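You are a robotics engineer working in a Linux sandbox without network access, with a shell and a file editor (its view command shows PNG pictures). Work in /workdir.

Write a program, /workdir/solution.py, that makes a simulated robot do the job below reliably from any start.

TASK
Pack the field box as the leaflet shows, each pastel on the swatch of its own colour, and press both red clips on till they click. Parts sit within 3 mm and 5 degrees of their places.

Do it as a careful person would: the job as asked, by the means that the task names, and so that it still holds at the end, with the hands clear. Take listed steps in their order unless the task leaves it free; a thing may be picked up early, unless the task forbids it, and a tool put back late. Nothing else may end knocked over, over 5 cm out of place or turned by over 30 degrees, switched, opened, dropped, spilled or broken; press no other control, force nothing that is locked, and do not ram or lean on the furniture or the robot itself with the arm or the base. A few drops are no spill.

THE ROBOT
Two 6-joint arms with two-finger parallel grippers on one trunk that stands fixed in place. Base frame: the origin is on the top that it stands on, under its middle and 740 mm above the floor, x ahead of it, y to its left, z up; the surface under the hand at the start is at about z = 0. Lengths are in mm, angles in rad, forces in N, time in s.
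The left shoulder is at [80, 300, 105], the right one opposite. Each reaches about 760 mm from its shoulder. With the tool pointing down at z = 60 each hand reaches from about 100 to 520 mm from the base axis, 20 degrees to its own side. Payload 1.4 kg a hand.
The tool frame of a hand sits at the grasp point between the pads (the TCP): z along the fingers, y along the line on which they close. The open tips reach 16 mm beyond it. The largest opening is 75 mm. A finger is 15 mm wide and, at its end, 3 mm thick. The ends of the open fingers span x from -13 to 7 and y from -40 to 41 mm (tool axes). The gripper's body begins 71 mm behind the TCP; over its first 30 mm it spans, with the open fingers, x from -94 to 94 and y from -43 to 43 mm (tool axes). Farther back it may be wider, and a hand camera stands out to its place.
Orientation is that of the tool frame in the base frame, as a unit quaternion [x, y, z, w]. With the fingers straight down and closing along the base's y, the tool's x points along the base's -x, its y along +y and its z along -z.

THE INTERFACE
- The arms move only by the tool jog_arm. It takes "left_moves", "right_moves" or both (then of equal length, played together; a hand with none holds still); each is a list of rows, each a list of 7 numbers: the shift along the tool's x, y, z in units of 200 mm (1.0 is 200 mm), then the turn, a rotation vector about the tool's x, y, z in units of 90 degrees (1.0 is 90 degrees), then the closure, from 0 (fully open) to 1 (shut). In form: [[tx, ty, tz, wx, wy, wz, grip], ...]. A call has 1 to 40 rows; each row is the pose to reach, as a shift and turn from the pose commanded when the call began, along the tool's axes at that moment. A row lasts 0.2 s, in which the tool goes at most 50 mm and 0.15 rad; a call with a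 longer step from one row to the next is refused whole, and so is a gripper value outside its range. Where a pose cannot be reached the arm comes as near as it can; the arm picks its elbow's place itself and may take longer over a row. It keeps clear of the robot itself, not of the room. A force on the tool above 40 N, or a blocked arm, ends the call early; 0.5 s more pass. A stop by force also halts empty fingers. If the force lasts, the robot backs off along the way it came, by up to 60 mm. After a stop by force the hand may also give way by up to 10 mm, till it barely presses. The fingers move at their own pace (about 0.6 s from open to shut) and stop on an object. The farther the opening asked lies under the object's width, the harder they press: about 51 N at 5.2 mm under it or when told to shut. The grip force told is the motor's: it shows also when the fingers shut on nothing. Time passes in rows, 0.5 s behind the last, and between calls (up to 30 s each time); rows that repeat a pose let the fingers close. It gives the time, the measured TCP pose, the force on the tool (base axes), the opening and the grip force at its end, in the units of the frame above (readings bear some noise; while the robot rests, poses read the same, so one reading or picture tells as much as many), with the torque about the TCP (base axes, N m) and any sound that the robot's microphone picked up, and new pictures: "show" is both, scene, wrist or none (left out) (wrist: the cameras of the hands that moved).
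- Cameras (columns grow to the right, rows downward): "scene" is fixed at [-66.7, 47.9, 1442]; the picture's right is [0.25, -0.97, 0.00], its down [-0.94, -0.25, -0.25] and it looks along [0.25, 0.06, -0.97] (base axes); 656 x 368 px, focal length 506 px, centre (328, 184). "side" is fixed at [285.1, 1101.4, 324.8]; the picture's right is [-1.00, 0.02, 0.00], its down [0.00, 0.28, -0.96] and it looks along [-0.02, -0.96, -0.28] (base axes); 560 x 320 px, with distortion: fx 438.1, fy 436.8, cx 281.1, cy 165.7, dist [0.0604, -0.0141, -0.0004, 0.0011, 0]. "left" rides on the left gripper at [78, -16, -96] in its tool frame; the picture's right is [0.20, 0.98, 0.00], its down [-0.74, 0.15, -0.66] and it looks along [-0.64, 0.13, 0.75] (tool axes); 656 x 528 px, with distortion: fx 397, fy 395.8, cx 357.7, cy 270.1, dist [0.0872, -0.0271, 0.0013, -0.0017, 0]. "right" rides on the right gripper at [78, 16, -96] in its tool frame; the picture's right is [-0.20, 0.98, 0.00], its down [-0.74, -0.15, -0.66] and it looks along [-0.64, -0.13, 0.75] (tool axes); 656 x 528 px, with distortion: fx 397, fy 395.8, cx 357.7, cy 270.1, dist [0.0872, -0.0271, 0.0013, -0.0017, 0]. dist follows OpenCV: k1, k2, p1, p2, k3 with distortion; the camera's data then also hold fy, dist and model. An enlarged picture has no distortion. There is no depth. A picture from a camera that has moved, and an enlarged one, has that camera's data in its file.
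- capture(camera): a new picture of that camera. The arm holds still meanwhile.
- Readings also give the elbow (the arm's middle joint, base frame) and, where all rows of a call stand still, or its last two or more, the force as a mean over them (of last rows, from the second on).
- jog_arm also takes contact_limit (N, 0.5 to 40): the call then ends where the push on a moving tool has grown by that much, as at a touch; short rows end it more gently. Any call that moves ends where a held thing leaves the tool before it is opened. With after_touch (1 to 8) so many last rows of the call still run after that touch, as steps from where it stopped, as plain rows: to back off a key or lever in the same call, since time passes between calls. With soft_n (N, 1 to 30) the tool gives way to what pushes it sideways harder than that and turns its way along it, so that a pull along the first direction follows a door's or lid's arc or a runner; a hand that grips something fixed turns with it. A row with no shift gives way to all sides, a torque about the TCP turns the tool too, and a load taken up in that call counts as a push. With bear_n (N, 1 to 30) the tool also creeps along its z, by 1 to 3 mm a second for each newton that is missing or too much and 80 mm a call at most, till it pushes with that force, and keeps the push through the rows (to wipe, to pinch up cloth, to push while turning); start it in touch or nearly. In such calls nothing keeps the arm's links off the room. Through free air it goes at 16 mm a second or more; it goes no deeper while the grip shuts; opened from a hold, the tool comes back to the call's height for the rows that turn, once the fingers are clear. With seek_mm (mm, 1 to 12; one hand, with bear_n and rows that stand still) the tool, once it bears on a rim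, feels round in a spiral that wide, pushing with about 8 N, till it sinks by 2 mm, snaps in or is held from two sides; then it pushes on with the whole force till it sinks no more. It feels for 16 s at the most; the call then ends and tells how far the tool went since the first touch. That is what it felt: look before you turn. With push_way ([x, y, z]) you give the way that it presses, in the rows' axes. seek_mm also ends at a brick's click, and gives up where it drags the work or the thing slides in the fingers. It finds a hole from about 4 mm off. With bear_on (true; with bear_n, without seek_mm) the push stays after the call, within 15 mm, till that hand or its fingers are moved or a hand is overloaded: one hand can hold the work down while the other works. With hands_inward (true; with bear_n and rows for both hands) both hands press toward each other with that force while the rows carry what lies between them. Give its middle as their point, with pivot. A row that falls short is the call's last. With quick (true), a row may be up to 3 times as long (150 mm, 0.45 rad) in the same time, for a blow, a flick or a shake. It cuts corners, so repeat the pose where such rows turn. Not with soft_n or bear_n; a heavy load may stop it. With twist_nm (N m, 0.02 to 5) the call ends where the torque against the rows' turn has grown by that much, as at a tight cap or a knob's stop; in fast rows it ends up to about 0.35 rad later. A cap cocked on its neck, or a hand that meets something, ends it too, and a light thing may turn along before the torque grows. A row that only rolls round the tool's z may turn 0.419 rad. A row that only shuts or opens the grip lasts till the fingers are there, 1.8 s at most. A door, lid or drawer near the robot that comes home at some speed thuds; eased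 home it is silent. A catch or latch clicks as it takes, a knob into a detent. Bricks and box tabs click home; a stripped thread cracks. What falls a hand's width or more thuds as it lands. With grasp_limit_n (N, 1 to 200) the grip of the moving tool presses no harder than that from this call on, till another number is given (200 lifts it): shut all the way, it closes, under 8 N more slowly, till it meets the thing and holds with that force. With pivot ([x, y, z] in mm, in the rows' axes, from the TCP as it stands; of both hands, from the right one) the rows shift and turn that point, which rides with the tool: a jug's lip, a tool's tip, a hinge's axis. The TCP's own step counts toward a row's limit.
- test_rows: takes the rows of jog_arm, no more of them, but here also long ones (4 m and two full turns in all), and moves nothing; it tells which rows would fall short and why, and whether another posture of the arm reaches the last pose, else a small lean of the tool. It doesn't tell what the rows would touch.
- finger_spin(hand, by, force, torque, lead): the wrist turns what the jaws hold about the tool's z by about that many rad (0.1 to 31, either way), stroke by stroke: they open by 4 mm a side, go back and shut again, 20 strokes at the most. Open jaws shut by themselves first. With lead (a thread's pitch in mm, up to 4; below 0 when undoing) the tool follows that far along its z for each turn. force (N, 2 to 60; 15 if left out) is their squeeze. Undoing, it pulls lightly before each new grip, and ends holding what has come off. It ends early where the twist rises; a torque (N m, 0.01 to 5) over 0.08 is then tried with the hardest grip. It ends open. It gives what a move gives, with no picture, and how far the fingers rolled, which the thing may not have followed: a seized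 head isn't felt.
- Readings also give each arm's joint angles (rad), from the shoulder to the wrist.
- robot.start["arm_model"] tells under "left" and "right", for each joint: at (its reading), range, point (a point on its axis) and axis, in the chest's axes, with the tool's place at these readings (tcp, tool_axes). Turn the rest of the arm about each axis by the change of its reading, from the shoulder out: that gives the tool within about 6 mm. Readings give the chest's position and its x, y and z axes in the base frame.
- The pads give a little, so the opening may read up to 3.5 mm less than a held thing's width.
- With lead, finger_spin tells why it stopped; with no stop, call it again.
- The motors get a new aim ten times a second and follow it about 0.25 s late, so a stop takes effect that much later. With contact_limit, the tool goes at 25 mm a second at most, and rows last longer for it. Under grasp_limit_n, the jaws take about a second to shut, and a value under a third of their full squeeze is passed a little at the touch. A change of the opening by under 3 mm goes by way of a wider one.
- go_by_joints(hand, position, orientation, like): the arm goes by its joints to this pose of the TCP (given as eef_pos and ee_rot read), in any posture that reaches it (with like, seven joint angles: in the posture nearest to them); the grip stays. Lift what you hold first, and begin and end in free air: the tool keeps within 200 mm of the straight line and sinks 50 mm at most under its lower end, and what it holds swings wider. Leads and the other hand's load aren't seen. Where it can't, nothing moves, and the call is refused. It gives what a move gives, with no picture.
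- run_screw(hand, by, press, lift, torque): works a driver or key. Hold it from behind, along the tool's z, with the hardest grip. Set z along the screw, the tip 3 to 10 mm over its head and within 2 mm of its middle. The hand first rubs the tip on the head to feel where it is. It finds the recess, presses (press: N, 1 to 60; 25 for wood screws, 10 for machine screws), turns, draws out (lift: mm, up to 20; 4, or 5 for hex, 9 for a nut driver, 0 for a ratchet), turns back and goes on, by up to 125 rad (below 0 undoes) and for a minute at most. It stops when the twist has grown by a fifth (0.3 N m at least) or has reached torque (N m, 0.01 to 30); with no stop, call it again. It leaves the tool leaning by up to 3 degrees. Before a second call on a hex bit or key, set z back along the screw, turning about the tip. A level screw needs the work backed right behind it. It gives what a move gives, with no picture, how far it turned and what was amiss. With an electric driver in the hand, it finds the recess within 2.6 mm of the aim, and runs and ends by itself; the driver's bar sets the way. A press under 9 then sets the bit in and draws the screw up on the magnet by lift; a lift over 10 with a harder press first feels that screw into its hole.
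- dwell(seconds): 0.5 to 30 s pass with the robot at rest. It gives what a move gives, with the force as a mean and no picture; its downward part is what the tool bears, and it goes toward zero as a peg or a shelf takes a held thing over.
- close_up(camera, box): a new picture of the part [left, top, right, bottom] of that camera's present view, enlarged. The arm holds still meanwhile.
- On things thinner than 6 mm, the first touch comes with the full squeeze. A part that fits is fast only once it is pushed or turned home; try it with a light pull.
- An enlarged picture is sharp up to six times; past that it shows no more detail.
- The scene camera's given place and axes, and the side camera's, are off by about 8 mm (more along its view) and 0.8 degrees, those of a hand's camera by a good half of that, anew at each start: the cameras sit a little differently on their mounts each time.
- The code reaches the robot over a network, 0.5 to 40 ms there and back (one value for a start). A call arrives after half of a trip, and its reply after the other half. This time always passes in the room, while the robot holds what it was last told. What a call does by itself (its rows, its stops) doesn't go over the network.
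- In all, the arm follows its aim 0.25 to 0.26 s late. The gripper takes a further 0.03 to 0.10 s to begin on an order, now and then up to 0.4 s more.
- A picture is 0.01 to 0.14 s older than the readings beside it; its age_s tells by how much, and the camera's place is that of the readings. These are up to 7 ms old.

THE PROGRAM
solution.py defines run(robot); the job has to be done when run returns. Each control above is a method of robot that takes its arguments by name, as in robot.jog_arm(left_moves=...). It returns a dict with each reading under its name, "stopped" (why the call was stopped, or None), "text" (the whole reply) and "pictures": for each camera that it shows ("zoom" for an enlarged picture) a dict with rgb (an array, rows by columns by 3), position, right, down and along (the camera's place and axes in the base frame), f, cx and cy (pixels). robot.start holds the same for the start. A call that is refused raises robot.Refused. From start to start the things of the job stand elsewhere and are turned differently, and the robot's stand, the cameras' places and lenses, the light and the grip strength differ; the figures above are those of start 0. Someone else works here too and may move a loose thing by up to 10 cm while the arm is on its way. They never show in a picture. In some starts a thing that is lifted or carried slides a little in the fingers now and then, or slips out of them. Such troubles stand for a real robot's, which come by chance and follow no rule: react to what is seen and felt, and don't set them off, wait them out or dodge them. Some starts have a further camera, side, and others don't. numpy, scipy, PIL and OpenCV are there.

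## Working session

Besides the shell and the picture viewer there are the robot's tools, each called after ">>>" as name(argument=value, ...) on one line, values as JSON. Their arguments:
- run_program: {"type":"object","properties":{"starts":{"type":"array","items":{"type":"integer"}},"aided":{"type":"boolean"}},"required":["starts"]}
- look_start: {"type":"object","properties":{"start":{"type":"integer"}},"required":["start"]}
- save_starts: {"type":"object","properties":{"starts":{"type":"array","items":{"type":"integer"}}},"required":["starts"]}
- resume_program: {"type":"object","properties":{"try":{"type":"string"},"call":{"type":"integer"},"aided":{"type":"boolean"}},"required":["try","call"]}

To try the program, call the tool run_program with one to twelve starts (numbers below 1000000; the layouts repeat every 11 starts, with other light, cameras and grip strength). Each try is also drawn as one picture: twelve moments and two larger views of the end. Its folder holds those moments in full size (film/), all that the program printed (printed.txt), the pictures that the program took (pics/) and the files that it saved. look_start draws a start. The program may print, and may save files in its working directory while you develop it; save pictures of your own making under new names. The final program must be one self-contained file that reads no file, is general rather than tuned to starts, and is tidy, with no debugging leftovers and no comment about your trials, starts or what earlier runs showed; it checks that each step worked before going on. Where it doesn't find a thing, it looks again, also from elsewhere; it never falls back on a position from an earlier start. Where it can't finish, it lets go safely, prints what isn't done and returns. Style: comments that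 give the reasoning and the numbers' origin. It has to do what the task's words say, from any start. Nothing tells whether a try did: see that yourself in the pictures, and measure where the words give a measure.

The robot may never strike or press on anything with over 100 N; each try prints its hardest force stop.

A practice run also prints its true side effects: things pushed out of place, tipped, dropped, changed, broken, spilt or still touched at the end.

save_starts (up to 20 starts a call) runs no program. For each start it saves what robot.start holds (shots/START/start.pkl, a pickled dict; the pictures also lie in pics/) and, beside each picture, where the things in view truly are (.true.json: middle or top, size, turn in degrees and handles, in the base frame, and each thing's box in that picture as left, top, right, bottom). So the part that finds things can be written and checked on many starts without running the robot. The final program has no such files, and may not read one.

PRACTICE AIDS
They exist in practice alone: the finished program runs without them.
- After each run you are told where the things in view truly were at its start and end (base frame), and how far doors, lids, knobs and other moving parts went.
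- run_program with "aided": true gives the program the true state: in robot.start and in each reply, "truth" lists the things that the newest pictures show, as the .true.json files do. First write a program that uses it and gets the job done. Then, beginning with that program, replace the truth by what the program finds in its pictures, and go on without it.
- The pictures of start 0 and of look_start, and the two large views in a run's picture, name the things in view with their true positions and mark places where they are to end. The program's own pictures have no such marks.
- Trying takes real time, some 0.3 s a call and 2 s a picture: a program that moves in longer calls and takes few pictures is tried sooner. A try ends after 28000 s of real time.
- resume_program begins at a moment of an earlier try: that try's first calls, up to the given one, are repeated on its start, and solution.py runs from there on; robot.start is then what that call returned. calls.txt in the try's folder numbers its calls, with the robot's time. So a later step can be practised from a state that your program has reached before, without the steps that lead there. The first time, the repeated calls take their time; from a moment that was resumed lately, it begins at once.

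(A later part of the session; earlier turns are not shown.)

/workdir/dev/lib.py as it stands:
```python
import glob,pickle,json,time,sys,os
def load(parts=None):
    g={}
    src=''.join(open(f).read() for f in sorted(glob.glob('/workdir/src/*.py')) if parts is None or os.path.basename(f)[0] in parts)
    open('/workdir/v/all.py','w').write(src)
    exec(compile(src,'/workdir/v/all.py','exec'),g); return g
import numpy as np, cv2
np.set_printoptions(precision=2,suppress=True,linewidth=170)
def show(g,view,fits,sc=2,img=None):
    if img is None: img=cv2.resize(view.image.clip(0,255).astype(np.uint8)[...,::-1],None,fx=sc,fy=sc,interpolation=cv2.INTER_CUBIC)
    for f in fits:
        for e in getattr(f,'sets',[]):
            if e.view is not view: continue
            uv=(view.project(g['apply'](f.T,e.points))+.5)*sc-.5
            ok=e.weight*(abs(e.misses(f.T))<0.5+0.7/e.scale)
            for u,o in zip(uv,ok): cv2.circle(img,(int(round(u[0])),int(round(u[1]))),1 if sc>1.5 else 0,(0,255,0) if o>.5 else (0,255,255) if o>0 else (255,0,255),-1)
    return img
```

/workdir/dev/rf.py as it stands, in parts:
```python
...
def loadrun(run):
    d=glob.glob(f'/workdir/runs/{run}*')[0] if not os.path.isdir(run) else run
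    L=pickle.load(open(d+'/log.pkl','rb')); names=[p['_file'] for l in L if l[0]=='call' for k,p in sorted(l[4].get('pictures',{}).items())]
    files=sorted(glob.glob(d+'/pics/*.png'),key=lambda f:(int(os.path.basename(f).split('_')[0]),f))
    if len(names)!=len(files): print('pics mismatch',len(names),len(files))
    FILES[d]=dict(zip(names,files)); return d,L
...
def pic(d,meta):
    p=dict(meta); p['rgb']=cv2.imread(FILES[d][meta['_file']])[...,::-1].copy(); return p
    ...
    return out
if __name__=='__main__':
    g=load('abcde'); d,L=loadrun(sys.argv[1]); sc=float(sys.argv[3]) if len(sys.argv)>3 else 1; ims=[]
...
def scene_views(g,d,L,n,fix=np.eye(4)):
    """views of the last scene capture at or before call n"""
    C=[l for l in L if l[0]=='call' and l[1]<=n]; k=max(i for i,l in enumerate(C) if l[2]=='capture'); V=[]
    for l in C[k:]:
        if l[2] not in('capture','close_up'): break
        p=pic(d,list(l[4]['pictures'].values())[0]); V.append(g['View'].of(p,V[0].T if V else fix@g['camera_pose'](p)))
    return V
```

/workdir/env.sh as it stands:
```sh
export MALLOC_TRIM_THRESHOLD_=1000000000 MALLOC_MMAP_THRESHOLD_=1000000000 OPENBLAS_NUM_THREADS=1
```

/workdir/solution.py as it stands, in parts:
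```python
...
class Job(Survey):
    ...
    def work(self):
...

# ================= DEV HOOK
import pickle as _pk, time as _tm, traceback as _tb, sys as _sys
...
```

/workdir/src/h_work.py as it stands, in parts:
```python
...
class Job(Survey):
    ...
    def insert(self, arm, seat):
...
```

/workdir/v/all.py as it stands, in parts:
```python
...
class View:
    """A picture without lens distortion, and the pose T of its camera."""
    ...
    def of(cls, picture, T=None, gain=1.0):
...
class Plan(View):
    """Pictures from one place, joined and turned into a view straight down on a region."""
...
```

View /workdir/v/r.png

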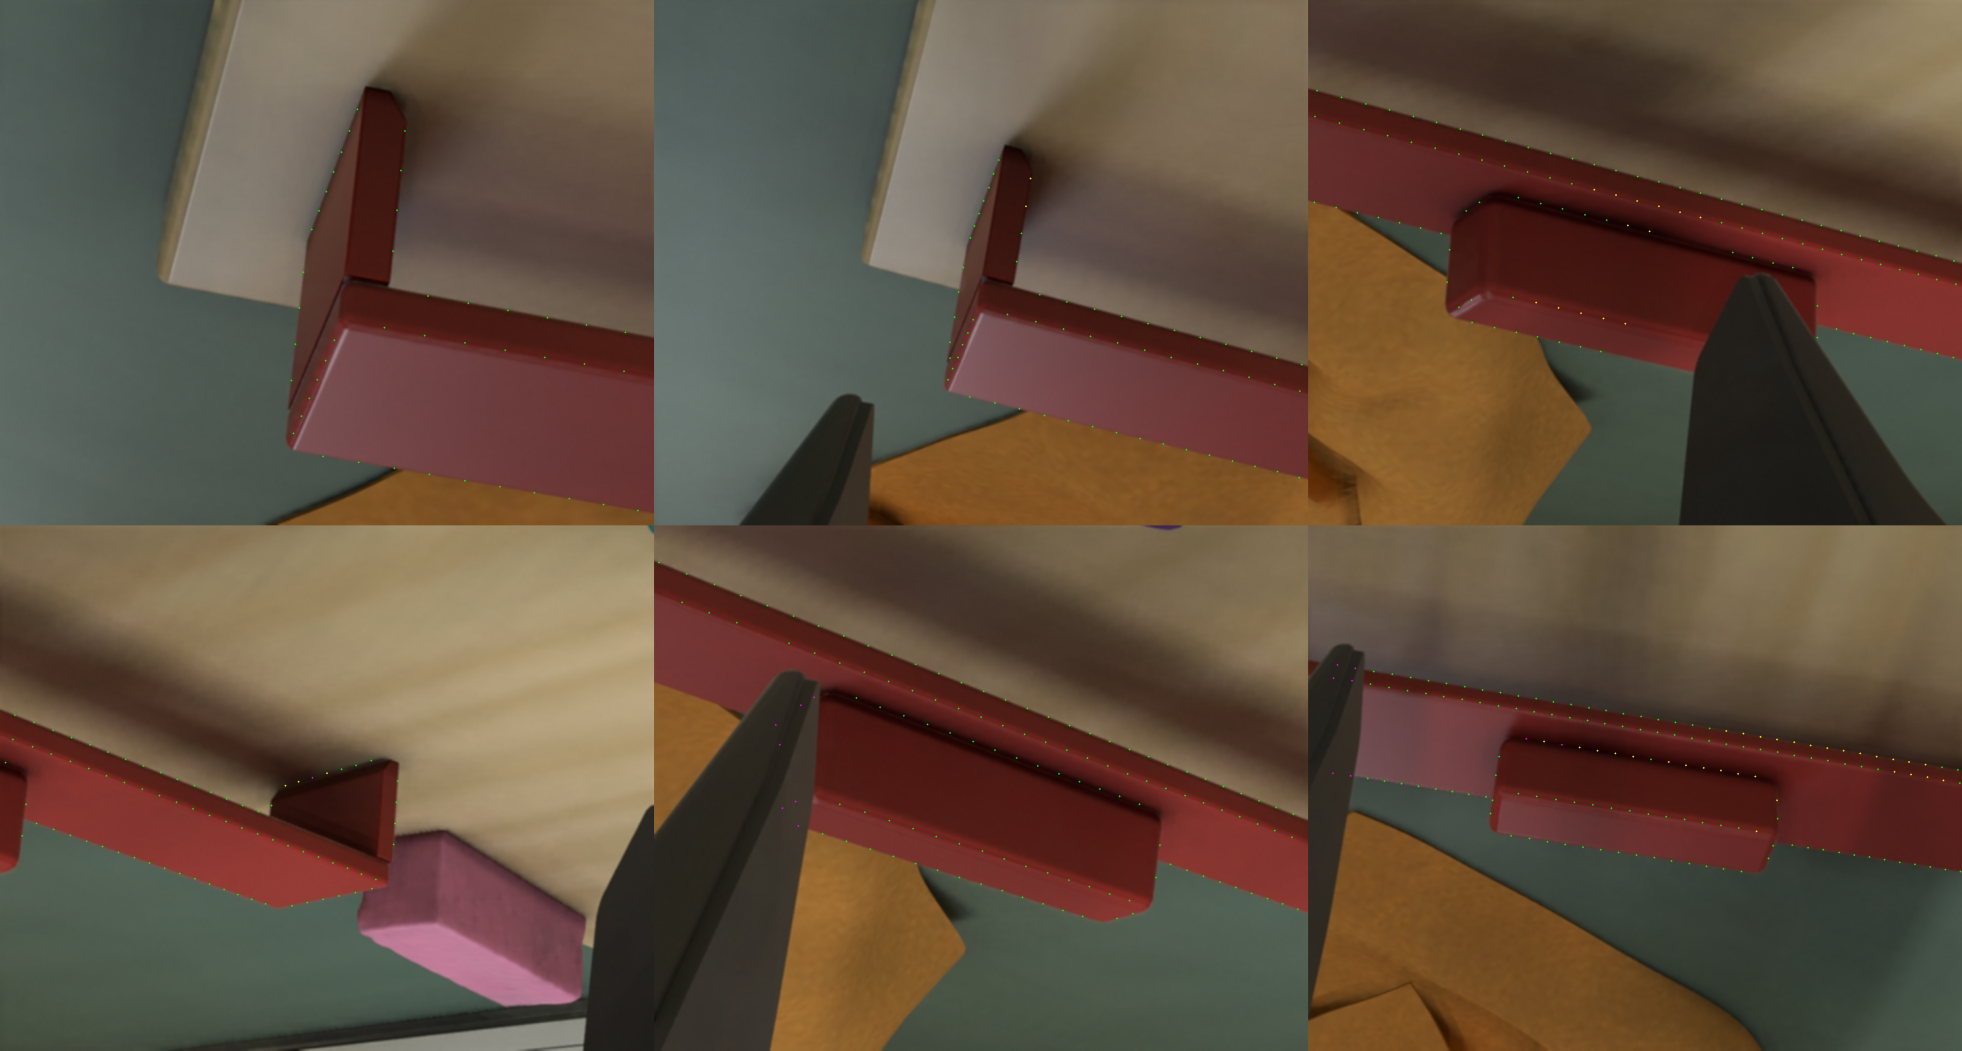

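View /workdir/v/r2.png

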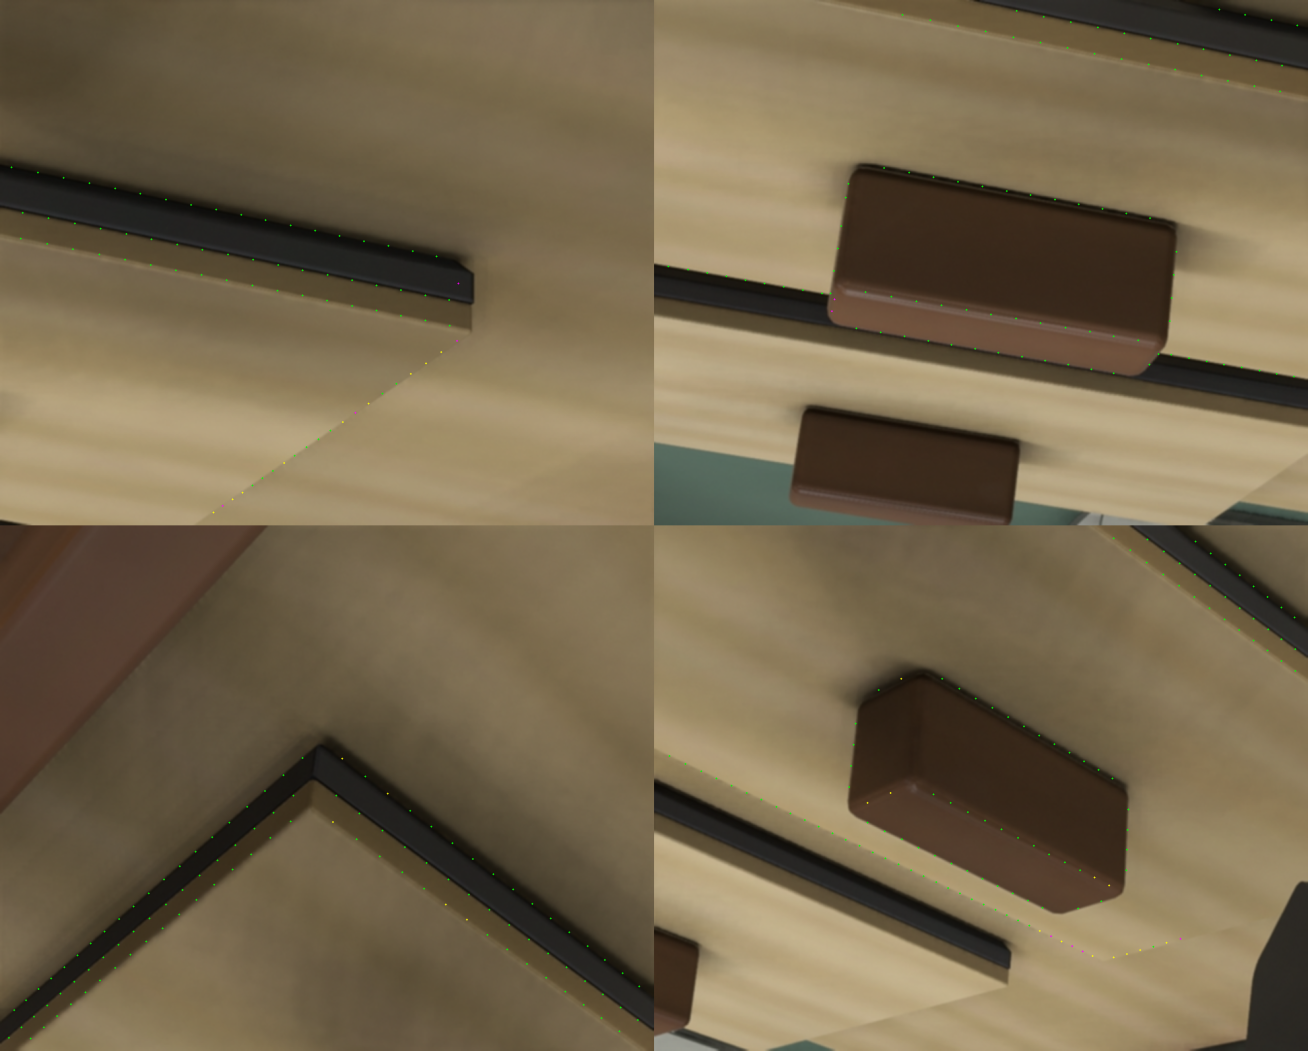

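```bash
cd /workdir && grep -n "CHOOSE" runs/012_start0/trace.txt | cut -c1-120 | awk 'NR%2==0' | head -30; tail -2 runs/012_start0/printed.txt; grep -E "^\[(9[0-9]|10[0-4])\]" runs/012_start0/trace.txt | cut -c1-150
```

```text
65:[38] CHOOSE divider 1 left at [434. 289.   8.] side 0 pitch 0 cost 0.0 open 20 room 32.0
87:[49] CHOOSE divider 2 left at [436. 111.   6.] side 0 pitch 0 cost 0.0 open 20 room 19.7
107:[59] CHOOSE pink pastel right at [ 425. -195.    6.] side 0 pitch 0 cost 0.0 open 31 room 29.8
121:[70] CHOOSE pink pastel left at [264.  -0.  10.] side 0 pitch 0 cost 0.0 open 31 room 28.5
140:[81] CHOOSE red pastel left at [  63. -125.    5.] side 0 pitch 0 cost 0.0 open 31 room 27.1
160:[93] CHOOSE orange pastel right at [ 517. -122.    2.] side 180 pitch -30 cost 6.2 open 31 room 4.2
174:[105] CHOOSE orange pastel left at [262.   0.  11.] side 180 pitch 0 cost 0.0 open 31 room 30.5
202:[118] CHOOSE yellow pastel left at [ 95. 142.   3.] side 90 pitch 0 cost 5.0 open 70 room 22.4
224:[128] CHOOSE purple pastel left at [255. -95.  11.] side 0 pitch 0 cost 0.0 open 31 room 31.1
244:[139] CHOOSE blue pastel right at [ 451. -125.    6.] side 0 pitch -20 cost 5.2 open 31 room 47.2
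264:[152] CHOOSE teal pastel left at [343. -71.  10.] side 0 pitch -10 cost 0.7 open 31 room 36.0
286:[163] CHOOSE green pastel left at [339.  13.   9.] side 0 pitch 0 cost 0.0 open 31 room 23.2
308:[173] CHOOSE black pastel left at [149. -63.   3.] side 0 pitch 0 cost 0.0 open 31 room 44.6
327:[182] CHOOSE brown pastel left at [487. 103.   9.] side 0 pitch -10 cost 0.7 open 31 room 24.5
349:[192] CHOOSE grey pastel left at [127.  60.   3.] side 0 pitch 0 cost 0.0 open 31 room 27.4
368:[201] CHOOSE white pastel left at [453. -13.   7.] side 0 pitch -10 cost 0.7 open 31 room 33.1
401:[223] CHOOSE cover 1 left at [350. 450.   7.] side 0 pitch 0 cost 0.0 open 28 room 41.0
423:[233] CHOOSE cover 2 left at [176. 496.   8.] side 180 pitch 0 cost 0.0 open 28 room 49.3
454:[247] CHOOSE cover 3 left at [458. 453.  10.] side 0 pitch 0 cost 0.0 open 28 room 59.4
487:[268] CHOOSE clip 1 left at [355. 620.   4.] side 0 pitch 0 cost 0.0 open 26 room 40.9
528:[291] CHOOSE clip 2 right at [ 283. -176.    4.] side 0 pitch 0 cost 0.0 open 26 room 31.0
542:[302] CHOOSE clip 2 left at [306.   2.   7.] side 0 pitch 0 cost 0.0 open 26 room 39.1
clip 2 seated [3.4 6.1] 0.83
calls 321 real 872 cpu 120
[90] l insert<pack n3 at [274. 293.  67.] err (0.2 0.7 -0.6 | -0.0 -0.2 -0.0) F [-1. -1. -0.] w25.6 t290 
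[90]   fit see_box<insert sup 0.86 n777 d (-0.2 0.9 0.4 | 0.1 -0.0 0.0) sd (0.1 0.1 0.1 | 0.2 0.0 0.0) t0.3
[90]   fit insert<pack sup 0.91 n55 d (-0.5 -0.8 0.5 | -2.0 -0.2 0.1) sd (0.7 0.3 0.9 | 1.0 0.9 0.5) t0.0
[90] CHOOSE orange pastel right at [ 526. -119.    2.] side 180 pitch -30 cost 6.2 open 31 room 7.3
[92] l rest<pick n17 at [237. 548. 171.] err (0.6 0.8 -0.0 | -0.1 -0.1 -0.4) F [-2. -1. -1.] w25.6 t298 
[93] r pick<pack n21 at [ 524. -122.   87.] err (-0.5 -0.5 0.0 | -0.1 -0.3 0.1) F [-2. -0.  0.] w31.1 t303 
[93]   fit sight<pick sup 0.96 n72 d (9.1 -3.6 -1.0 | -2.0 -3.0 -1.4) sd (1.4 0.2 1.1 | 0.8 0.8 0.4) t0.0
[93] CHOOSE orange pastel right at [ 517. -122.    2.] side 180 pitch -30 cost 6.2 open 31 room 4.2
[94] r pick<pack n10 at [ 516. -125.   40.] err (-0.4 -0.5 -1.5 | -0.4 0.2 -0.0) F [-2. -0. -1.] w31.1 t306 
[94]   fit sight<pick sup 0.75 n70 d (0.3 0.7 0.5 | -0.5 -0.4 -0.2) sd (1.0 0.2 0.6 | 0.8 0.6 0.4) t0.0
[95] r pick<pack n11 at [ 516. -126.   24.] err (-1.1 -0.6 -2.0 | -0.1 0.1 0.1) F [1. 0. 1.] w31.1 t309 
[96] r grip<pick n2 at [ 516. -125.   23.] err (-0.4 0.1 -0.7 | -0.1 0.0 -0.1) F [1. 0. 0.] w16.4 t311 
[98] r set_down<pack n21 at [255.   0.  92.] err (0.4 0.4 -0.8 | -0.2 0.1 -0.1) F [-0.  1. -0.] w16.4 t318 
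[98]   fit see_load<set_down sup 0.81 n33 d (-1.1 -0.1 1.6 | 0.3 -0.6 -0.2) sd (1.3 0.3 0.6 | 0.9 0.7 0.6) t0.0
[99] r set_down<pack n14 at [255.  -0.  30.] err (0.9 -0.2 4.1 | 0.0 -0.1 0.0) F [-0. -1.  2.] w16.4 t322 
[100] r grip<let_go n2 at [255.   1.  29.] err (0.7 1.0 0.4 | 0.3 -0.2 0.0) F [-1.  0.  2.] w25.2 t323 
[101] r set_down<pack n4 at [254.  -1.  79.] err (-0.1 -0.6 -6.0 | -0.2 0.1 0.0) F [-0. -1. -3.] w25.2 t324 
[101] CHOOSE orange pastel left at [261.  -0.   9.] side 180 pitch 0 cost 0.0 open 31 room 29.5
[103] r rest<pick n25 at [ 230. -541.  164.] err (-2.7 0.7 -4.1 | -0.2 0.0 -0.3) F [-0.  1. -1.] w25.2 t331 
```

```bash
cd /workdir && grep -E "^\[(31[0-9]|30[5-9])\]" runs/012_start0/trace.txt | grep -v fit | cut -c1-150; . ./env.sh; python3 - <<'EOF'
import pickle
L=pickle.load(open('runs/012_start0/log.pkl','rb'))
C=[l for l in L if l[0]=='call']
print(C[315][4]['text']); print(C[315][4].keys())
EOF
ls start0 shots | head -40
```

```text
[305] l grip<pick n2 at [306.   2.  47.] err (-0.3 -0.2 -0.0 | -0.1 0.1 0.1) F [ 1. -0. -0.] w11.0 t851 
[306] l insert<pack n14 at [289. 156. 126.] err (-1.2 -0.9 0.9 | 0.6 0.5 0.2) F [ 1. -0. -1.] w10.9 t855 
[307] l insert<pack n11 at [289. 154.  94.] err (-0.5 -0.3 0.2 | 0.1 0.1 0.1) F [-0. -0. -0.] w10.9 t858 
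[308] l insert<pack n9 at [289. 155.  95.] err (-0.3 -0.4 0.1 | 0.0 0.1 -0.0) F [1. 0. 0.] w10.9 t860 
[309] l insert<pack n13 at [289. 155.  79.] err (-0.1 -0.1 7.8 | -0.4 -0.1 -0.0) F [1. 0. 4.] w10.9 t864 
[310] l insert<pack n2 at [290. 155.  79.] err (0.3 -0.3 9.2 | -0.5 -0.2 -0.0) F [1. 1. 5.] w10.9 t864 
[311] l insert<pack n2 at [289. 154.  78.] err (-0.0 -0.4 11.5 | -0.6 -0.2 -0.1) F [4. 1. 7.] w10.9 t865 
[312] l insert<pack n2 at [290. 154.  77.] err (0.2 -0.5 13.5 | -0.7 -0.3 -0.1) F [ 3.  1. 10.] w10.9 t866 
[313] l insert<pack n2 at [290. 154.  77.] err (-0.0 -0.4 15.7 | -0.7 -0.4 -0.1) F [ 3. -1. 10.] w10.9 t867 
[314] l insert<pack n2 at [290. 154.  75.] err (0.2 -0.4 17.4 | -0.8 -0.5 -0.1) F [ 2.  0. 12.] w10.9 t868 
[315] l insert<pack n2 at [290. 154.  74.] err (0.3 -0.5 19.2 | -0.9 -0.6 -0.2) F [ 4.  0. 13.] w11.0 t869 
[316] l insert<pack n2 at [290. 154.  73.] err (0.4 -0.5 21.7 | -1.0 -0.6 -0.2) F [ 4.  1. 17.] w10.9 t870 
[317] l insert<pack n2 at [290. 154.  73.] err (0.4 -0.4 24.7 | -1.0 -0.7 -0.2) F [ 4.  0. 17.] w10.9 t871 
[318] l insert<pack n2 at [290. 154.  73.] err (0.3 -0.7 27.2 | -1.2 -0.8 -0.2) F [ 2.  2. 20.] w10.9 t872 
[319] l grip<let_go n2 at [290. 155.  72.] err (0.6 0.1 25.8 | -1.1 -1.3 -0.1) F [ 0.  2. 17.] w21.3 t873 
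time_s: 869.1
left_eef_pos: [296.8, 151.3, 72.3]
left_ee_rot: [-0.03, 0.999, -0.001, 0.032]
left_contact_force: [3.7, 0.2, 13.4]
left_moment: [-0.03, 0.73, -0.12]
left_grip_width: 11.0
left_gripper_force: 41.0
left_joint angles: [0.496, 0.136, 0.0, 1.881, 1.068, 1.602, 0.555]
left_elbow: [109.3, 273.8, 365.7]
right_eef_pos: [240.7, -551.5, 169.7]
right_ee_rot: [0.455, 0.889, -0.023, 0.039]
right_contact_force: [0.8, 0.9, 0.3]
right_moment: [0.0, 0.0, -0.05]
right_grip_width: 20.1
right_gripper_force: 0.1
right_joint angles: [-0.944, 0.248, 0.0, 1.356, 1.447, 1.576, 0.002]
right_elbow: [109.1, -368.2, 358.3]
left joints allow a turn about the tool's z of: [2.793, -1.396]
chest position: [0.0, 0.1, 104.9]
chest axes: [[1.0, 0.0, 0.0001], [0.0, 1.0, 0.0001], [-0.0001, -0.0001, 1.0]]
dict_keys(['stopped', 'text', 'time_s', 'left_eef_pos', 'left_ee_rot', 'left_contact_force', 'left_moment', 'left_grip_width', 'left_gripper_force', 'left_joint angles', 'left_elbow', 'right_eef_pos', 'right_ee_rot', 'right_contact_force', 'right_moment', 'right_grip_width', 'right_gripper_force', 'right_joint angles', 'right_elbow', "left joints allow a turn about the tool's z of", 'chest position', 'chest axes', 'pictures'])
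shots:
0
1
10
2
3
4
5
6
7
8
9

start0:
pics
```

```bash
cd /workdir && . ./env.sh && cat > dev/replay.py <<'EOF'
"""replay a run's own solution.py on its logged replies up to a call; print the Job state as a literal"""
from rf import *
class Stop(BaseException): pass
class Fake:
    class Refused(Exception): pass
    def __init__(s,d,L,until,strict=True):
        s.d=d; s.C=[l for l in L if l[0]=='call']; s.k=0; s.until=until; s.start=s.rep(0); s.strict=strict
    def rep(s,k):
        r=dict(s.C[k][4]); r['pictures']={c:pic(s.d,p) for c,p in r.get('pictures',{}).items()}; return r
    def __getattr__(s,name):
        def call(**kw):
            if s.k>=s.until: raise Stop
            s.k+=1; assert s.C[s.k][2]==name,(s.k,name,s.C[s.k][2]); return s.rep(s.k)
        return call
def state(j):
    r=lambda a:np.round(a,6).tolist()
    return dict(fix=r(j.fix),box=r(j.box),parts=[(p.name,r(p.seat),p.packed) for p in j.parts],arms=[(r(a.offsets),r(a.mount),r(a.gain),r(a.aim),a.closure) for a in j.arms])
def replay(run,until):
    d,L=loadrun(run); src=open(d+'/solution.py').read().split('# ================= DEV HOOK')[0]; g={}; exec(src,g)
    j=g['Job'](Fake(d,L,until)); g['LIMIT']=19
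    try: j.work()
    except Stop: pass
    return g,j
if __name__=='__main__':
    g,j=replay(sys.argv[1],int(sys.argv[2])); open('/workdir/v/state.py','w').write('_STATE='+repr(state(j))+'\n'); print([p.name for p in j.parts if not p.packed])
EOF
grep -E "^\[(21[0-9]|22[0-2])\]" runs/012_start0/trace.txt | grep -v " fit " | cut -c1-110; sed -n 208,222p runs/012_start0/calls.txt | cut -c1-100; time python3 dev/replay.py 012_start0 214
```

```text
[210] l insert<pack n9 at [343. 107.  52.] err (0.7 0.1 0.6 | -0.0 -0.1 0.1) F [-0. -0. -0.] w16.5 t618 
[211] l insert<pack n10 at [342. 107.  46.] err (-0.4 0.1 8.5 | -0.2 -0.4 0.3) F [-1.  0.  5.] w16.5 t620 
[212] l grip<let_go n2 at [341. 108.  46.] err (-1.4 0.7 8.6 | -0.4 -0.1 0.2) F [-0.  0.  4.] w25.2 t621 
[213] l insert<pack n2 at [340. 108.  61.] err (-1.8 0.3 -1.5 | 0.2 0.1 0.1) F [ 2. -2.  0.] w25.3 t622 
[215] l rest<survey n37 at [-144.  527.  167.] err (-1.1 -0.2 -4.0 | -0.3 -0.3 -0.3) F [-0. -0. -0.] w25.3 t63
[220] survey box [290.2 199.7  10.1] -90.0 missing []
[220] CHOOSE cover 1 left at [349. 450.   9.] side 0 pitch 0 cost 0.0 open 28 room 45.8
208 612.5 s jog_arm
209 615.0 s jog_arm
210 617.5 s jog_arm
211 620.4 s jog_arm
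212 621.3 s jog_arm
213 622.2 s jog_arm
214 627.5 s jog_arm
215 631.0 s jog_arm
216 631.0 s capture
217 631.1 s close_up
218 631.1 s close_up
219 631.1 s close_up
220 631.1 s close_up
221 645.1 s jog_arm
222 650.0 s jog_arm
divider 1 seated [ 0.4 -0. ] 0.93
divider 2 seated [ 0.2 -0.1] 0.85
pink pastel seated [0.6 2.4] 0.9
red pastel seated [1.  0.9] 0.91
orange pastel seated [ 1.4 -0.2] 0.93
yellow pastel seated [ 0.8 -0.6] 0.98
purple pastel seated [0.6 0.5] 0.94
blue pastel seated [0.8 0.9] 0.97
teal pastel seated [1.2 0.4] 0.98
green pastel seated [1.5 0.7] 0.89
black pastel seated [0.3 0.6] 0.94
brown pastel seated [1.4 3.5] 0.84
grey pastel seated [0.4 0.8] 0.95
white pastel seated [1.  0.6] 1.0
['cover 1', 'cover 2', 'cover 3', 'clip 1', 'clip 2']
real	1m29.754s
user	1m24.320s
sys	0m4.262s
```

```bash
cd /workdir && grep -B1 -A0 "grip<let_go" runs/012_start0/trace.txt | grep insert | cut -c1-130; grep -E "^\[(20[5-9]|21[0-3])\]" runs/012_start0/trace.txt | cut -c1-150;  . ./env.sh; python3 dev/rf.py 012_start0 210,211,213 1
```

```text
[45] l insert<pack n16 at [265. 246.  48.] err (0.0 -0.2 1.3 | -0.0 -0.3 -0.3) F [-0.  0.  0.] w5.3 t166 
[55] l insert<pack n16 at [266. 153.  46.] err (1.0 -0.3 0.4 | -0.1 -0.3 -0.1) F [-0. -0.  1.] w5.4 t194 
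[77] l insert<pack n10 at [242. 293.  45.] err (0.3 1.1 3.0 | 0.1 -0.4 0.2) F [-2.  1.  4.] w16.2 t255 
[88] l insert<pack n10 at [274. 292.  45.] err (0.5 0.1 2.9 | -0.2 -0.4 0.0) F [ 0. -0.  2.] w16.3 t288 
[114] l insert<pack n10 at [306. 290.  45.] err (-1.1 -1.1 1.9 | -0.1 -0.3 -0.2) F [-0. -0.  0.] w16.1 t362 
[125] l insert<pack n10 at [339. 293.  45.] err (-0.1 0.0 2.1 | -0.2 -0.2 0.0) F [ 1. -0.  1.] w55.5 t393 
[135] l insert<pack n10 at [242. 200.  46.] err (-0.3 0.8 2.5 | 0.1 -0.2 0.1) F [0. 0. 3.] w16.2 t418 
[146] r insert<pack n10 at [274. 185.  47.] err (-0.8 -0.2 2.5 | 0.2 -0.1 -0.3) F [-1. -3.  0.] w16.1 t453 
[160] l insert<pack n10 at [308. 200.  46.] err (-0.4 0.4 3.8 | -0.2 -0.5 0.2) F [-0.  0.  3.] w16.2 t492 
[170] l insert<pack n10 at [341. 201.  45.] err (-1.0 0.9 3.2 | 0.2 -0.0 0.2) F [-0. -0.  2.] w16.3 t516 
[179] l insert<pack n10 at [242. 108.  46.] err (0.3 0.3 2.8 | -0.2 -0.2 -0.1) F [-0.  1.  1.] w16.2 t538 
[189] l insert<pack n10 at [276. 108.  47.] err (0.7 0.2 2.4 | -0.2 -0.1 -0.0) F [-1.  0.  2.] w16.1 t563 
[198] l insert<pack n10 at [309. 109.  46.] err (-0.2 -0.1 1.1 | -0.1 0.0 0.1) F [ 0. -1.  2.] w16.2 t588 
[211] l insert<pack n10 at [342. 107.  46.] err (-0.4 0.1 8.5 | -0.2 -0.4 0.3) F [-1.  0.  5.] w16.5 t620 
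[230] l insert<pack n11 at [290. 293.  66.] err (0.8 -0.1 0.7 | 0.1 -0.2 0.1) F [1. 0. 1.] w13.5 t672 
[243] l insert<pack n11 at [289. 200.  69.] err (0.4 -0.9 1.6 | 0.1 -0.2 0.4) F [-0.  0. -0.] w13.2 t707 
[258] l insert<pack n11 at [285. 108.  77.] err (-0.3 -0.3 8.3 | -0.5 -0.1 0.0) F [0. 0. 3.] w13.1 t746 
[287] l insert<pack n2 at [294. 249.  76.] err (1.2 -0.0 32.2 | -0.4 -2.1 0.2) F [ 3. -1. 24.] w11.2 t805 
[318] l insert<pack n2 at [290. 154.  73.] err (0.3 -0.7 27.2 | -1.2 -0.8 -0.2) F [ 2.  2. 20.] w10.9 t872 
[205] l insert<pack n16 at [342. 109.  93.] err (0.3 -1.2 -2.7 | 0.4 -0.0 -0.0) F [ 1. -1.  0.] w16.5 t604 
[205]   fit see_load<insert sup 0.93 n31 d (-0.4 0.1 4.0 | 0.0 0.5 -0.2) sd (0.9 0.3 0.9 | 0.9 0.9 0.8) t0.0
[205]   fit see_box<insert sup 0.86 n437 d (0.5 0.8 -2.0 | -0.6 -0.5 -0.4) sd (0.2 0.3 0.6 | 0.2 0.3 0.2) t0.2
[206] l insert<pack n11 at [341. 110.  50.] err (-0.9 0.5 -2.2 | 0.2 0.4 0.1) F [ 0. -1.  1.] w16.5 t607 
[206]   fit see_load<insert sup 0.77 n31 d (0.0 -0.0 0.5 | 0.1 -0.0 -0.0) sd (0.7 0.3 0.6 | 0.8 0.6 0.8) t0.0
[206]   fit see_box<insert sup 0.75 n340 d (0.6 0.4 -1.0 | 0.1 -0.4 -0.2) sd (0.2 0.3 0.4 | 0.2 0.2 0.2) t0.2
[207] l insert<pack n9 at [342. 108.  52.] err (-0.4 -1.0 0.8 | -0.2 -0.2 0.1) F [ 0. -0. -0.] w16.5 t610 
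[207]   fit see_load<insert sup 0.78 n31 d (-0.2 0.0 0.2 | 0.1 0.0 0.0) sd (0.7 0.3 0.6 | 0.8 0.6 0.8) t0.0
[207]   fit see_box<insert sup 0.75 n349 d (0.3 0.3 -0.1 | 0.1 -0.0 0.0) sd (0.2 0.3 0.4 | 0.2 0.2 0.2) t0.1
[208] l insert<pack n9 at [343. 109.  49.] err (0.6 0.5 -1.9 | 0.2 -0.2 -0.1) F [ 2. -0. -1.] w16.5 t612 
[208]   fit see_load<insert sup 0.69 n31 d (-0.1 -0.1 0.1 | 0.0 0.1 0.1) sd (0.7 0.3 0.6 | 0.8 0.6 0.8) t0.0
[208]   fit see_box<insert sup 0.71 n343 d (0.3 -0.4 0.0 | 0.1 0.0 -0.0) sd (0.2 0.3 0.4 | 0.2 0.2 0.2) t0.2
[209] l insert<pack n9 at [341. 108.  52.] err (-0.6 0.2 0.8 | 0.1 0.2 -0.1) F [ 0.  0. -1.] w16.5 t615 
[209]   fit see_load<insert sup 0.78 n31 d (-0.1 0.1 0.1 | 0.1 0.1 -0.0) sd (0.7 0.3 0.6 | 0.8 0.6 0.8) t0.0
[209]   fit see_box<insert sup 0.76 n340 d (0.4 0.6 0.3 | -0.0 -0.1 -0.1) sd (0.2 0.3 0.4 | 0.2 0.2 0.2) t0.1
[210] l insert<pack n9 at [343. 107.  52.] err (0.7 0.1 0.6 | -0.0 -0.1 0.1) F [-0. -0. -0.] w16.5 t618 
[210]   fit see_load<insert sup 0.67 n31 d (-0.1 0.0 0.1 | 0.2 0.1 0.0) sd (0.7 0.3 0.6 | 0.9 0.6 0.8) t0.0
[210]   fit see_box<insert sup 0.73 n356 d (-0.1 -0.4 -0.4 | -0.0 0.1 0.1) sd (0.2 0.3 0.4 | 0.2 0.2 0.2) t0.2
[211] l insert<pack n10 at [342. 107.  46.] err (-0.4 0.1 8.5 | -0.2 -0.4 0.3) F [-1.  0.  5.] w16.5 t620 
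[212] l grip<let_go n2 at [341. 108.  46.] err (-1.4 0.7 8.6 | -0.4 -0.1 0.2) F [-0.  0.  4.] w25.2 t621 
[213] l insert<pack n2 at [340. 108.  61.] err (-1.8 0.3 -1.5 | 0.2 0.1 0.1) F [ 2. -2.  0.] w25.3 t622 
[213]   fit see_box<insert sup 0.75 n394 d (-0.5 0.2 0.3 | -0.1 -0.2 -0.2) sd (0.2 0.3 0.4 | 0.1 0.2 0.2) t0.2
[213]   fit insert<pack sup 1.00 n63 d (-0.8 -0.3 0.2 | 0.2 -0.8 0.5) sd (0.7 0.2 0.8 | 0.8 0.8 0.4) t0.0
210 see_load<insert 0.67 was 0.67 (-0.1 0.0 0.1 | 0.2 0.1 0.0)
210 see_box<insert 0.73 was 0.73 (-0.1 -0.4 -0.4 | -0.0 0.1 0.1)
213 see_box<insert 0.75 was 0.75 (-0.5 0.2 0.3 | -0.1 -0.2 -0.2)
213 insert<pack 1.00 was 1.00 (-0.8 -0.3 0.2 | 0.2 -0.8 0.5)
```

```bash
cd /workdir && . ./env.sh && python3 - <<'EOF'
import sys; sys.path.insert(0,'dev')
from rf import *
import json
t=json.load(open(glob.glob('shots/2/pics/*scene.true.json')[0]))
for o in (t if isinstance(t,list) else t['things']): print({k:v for k,v in o.items() if k not in('box','handles')}) if any(w in str(o.get('name')) for w in ('box','teal','yellow')) else None
print(os.listdir('runs/009_start13'), os.listdir('runs/009_start13/pics'))
EOF
```

```text
{'name': 'field box', 'centre': [239.0, 104.0, 33.0], 'size': [288.0, 176.0, 40.0], 'yaw': 176.0, 'tilt': 5, 'foot_top_z': [-2.0, 67.0]}
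['film', 'calls.txt', 'solution.py', 'printed.txt', 'pics', 'log.pkl', 'film.png'] ['007_zoom.json', '002_left.png', '005_right.png', '008_zoom.png', '000_scene.png', '010_scene.png', '000_left.json', '000_left.png', '005_right.json', '000_scene.json', '007_zoom.png', '008_zoom.json', '009_zoom.png', '000_right.png', '002_left.json', '006_zoom.json', '006_zoom.png', '010_scene.json', '000_side.json', '009_zoom.json', '000_right.json', '000_side.png']
```

```bash
cd /workdir && . ./env.sh && cat > dev/t27.py <<'EOF'
from rf import *
g=load('abcdefg'); globals().update({k:v for k,v in g.items() if k[0]!='_'})
t=json.load(open(glob.glob('shots/2/pics/*scene.true.json')[0]))
print(type(t), [ (o['name'],o.get('centre'),o.get('yaw'),o.get('tilt'),o.get('foot_top_z')) for o in t])
ims=[cv2.imread('runs/009_start13/pics/'+f) for f in ('000_left.png','002_left.png')]
z=[cv2.imread('runs/009_start13/pics/%03d_zoom.png'%k) for k in (6,7,8,9)]
d,L=loadrun('009_start13')
V=scene_views(g,d,L,9); P=Plan(V,(40,-100),(480,330))
im=cv2.resize(np.rot90(P.raw[...,::-1]).copy(),None,fx=2.5,fy=2.5,interpolation=cv2.INTER_CUBIC)
s=cv2.imread('runs/009_start13/pics/000_side.png')
cv2.imwrite('v/r.png',np.hstack([im,cv2.resize(s[60:260,160:400],(1056,im.shape[0]),interpolation=cv2.INTER_CUBIC)]))
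EOF
python3 dev/t27.py
```

```text
Traceback (most recent call last):
  File "/workdir/dev/t27.py", line 4, in <module>
    print(type(t), [ (o['name'],o.get('centre'),o.get('yaw'),o.get('tilt'),o.get('foot_top_z')) for o in t])
                      ~^^^^^^^^
TypeError: string indices must be integers, not 'str'
```

```bash
cd /workdir && . ./env.sh && sed -i "s/^print(type(t).*/print([ (o['name'][:6],o.get('centre'),o.get('yaw'),o.get('tilt'),o.get('foot_top_z')) for o in t['things']])/" dev/t27.py && python3 dev/t27.py
```

```text
[('field ', [239.0, 104.0, 33.0], 176.0, 5, [-2.0, 67.0]), ('chunky', [400.0, 111.0, 17.0], -94.0, 0, [8.0, 25.0]), ('chunky', [457.0, -8.0, 17.0], -90.0, 0, [8.0, 25.0]), ('chunky', [553.0, -50.0, 9.0], -180.0, 0, [0.0, 17.0]), ('chunky', [179.0, -132.0, 9.0], 79.0, 0, [0.0, 17.0]), ('chunky', [491.0, 199.0, 17.0], -57.0, 0, [8.0, 25.0]), ('chunky', [330.0, -9.0, 17.0], 80.0, 0, [8.0, 25.0]), ('chunky', [500.0, 36.0, 17.0], 105.0, 0, [8.0, 25.0]), ('chunky', [488.0, -176.0, 17.0], 143.0, 0, [8.0, 25.0]), ('chunky', [256.0, -13.0, 17.0], 48.0, 0, [8.0, 25.0]), ('chunky', [377.0, -72.0, 17.0], -169.0, 0, [8.0, 25.0]), ('chunky', [288.0, -95.0, 17.0], -67.0, 0, [8.0, 25.0]), ('chunky', [473.0, -102.0, 17.0], -150.0, 0, [8.0, 25.0]), ('foam-l', [332.0, 281.0, 22.0], 90.0, 0, [8.0, 36.0]), ('foam-l', [355.0, 450.0, 22.0], 0.0, 0, [8.0, 36.0]), ('foam-l', [463.0, 450.0, 22.0], 0.0, 0, [8.0, 36.0])]Traceback (most recent call last):
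  File "/workdir/dev/t27.py", line 7, in <module>
    d,L=loadrun('009_start13')
        ~~~~~~~^^^^^^^^^^^^^^^
  File "/workdir/dev/rf.py", line 5, in loadrun
    L=pickle.load(open(d+'/log.pkl','rb')); names=[p['_file'] for l in L if l[0]=='call' for k,p in sorted(l[4].get('pictures',{}).items())]
                                                                            ~^^^
KeyError: 0
```

View /workdir/v/r.png

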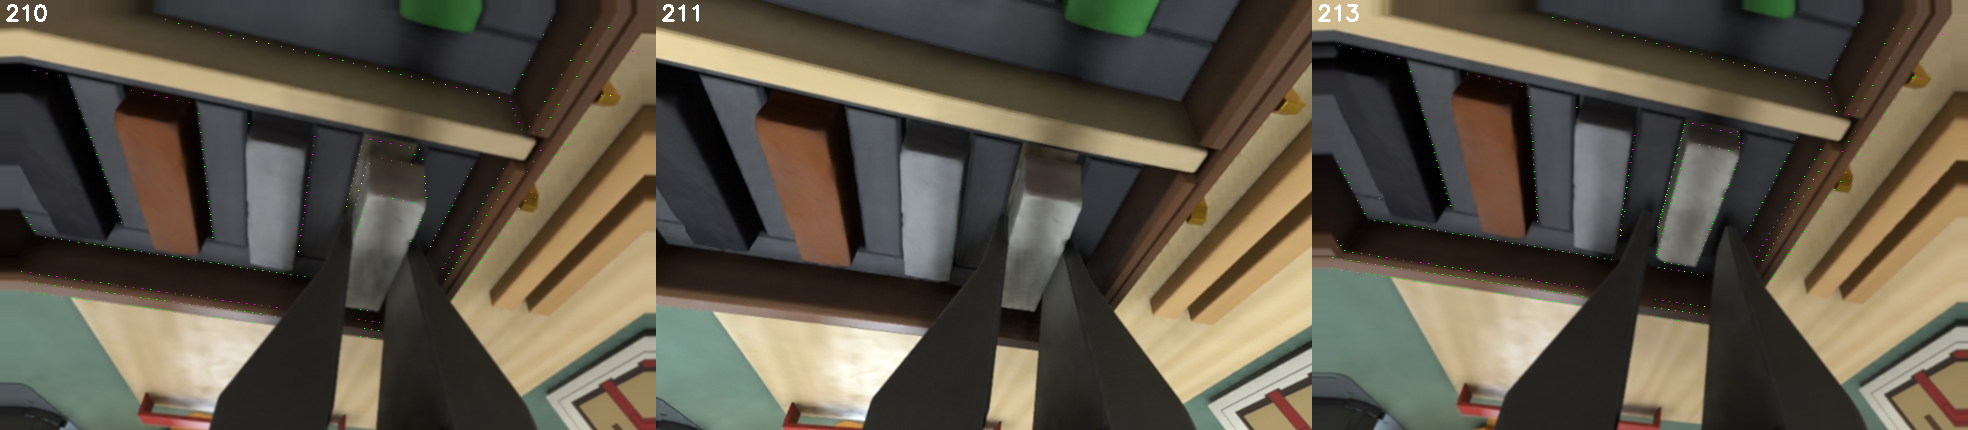

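```bash
cd /workdir && . ./env.sh && cat > dev/t27.py <<'EOF'
from rf import *
g=load('abcdefg'); globals().update({k:v for k,v in g.items() if k[0]!='_'})
V=[]
for k in (6,7,8,9):
    p=json.load(open('runs/009_start13/pics/%03d_zoom.json'%k)); p['rgb']=cv2.imread('runs/009_start13/pics/%03d_zoom.png'%k)[...,::-1].copy(); V.append(View.of(p))
Plan.PIXEL=0.5; Plan.bare_ground=lambda s:[s.valid*0]*2
P=Plan(V,(40,-130),(520,330))
im=np.rot90(P.raw[...,::-1]).copy()
s=cv2.imread('runs/009_start13/pics/000_side.png')
cv2.imwrite('v/r.png',np.hstack([im,cv2.resize(s[90:230,200:370],(1050,im.shape[0]),interpolation=cv2.INTER_CUBIC)]))
EOF
python3 dev/t27.py
```

```text
(no output)
```

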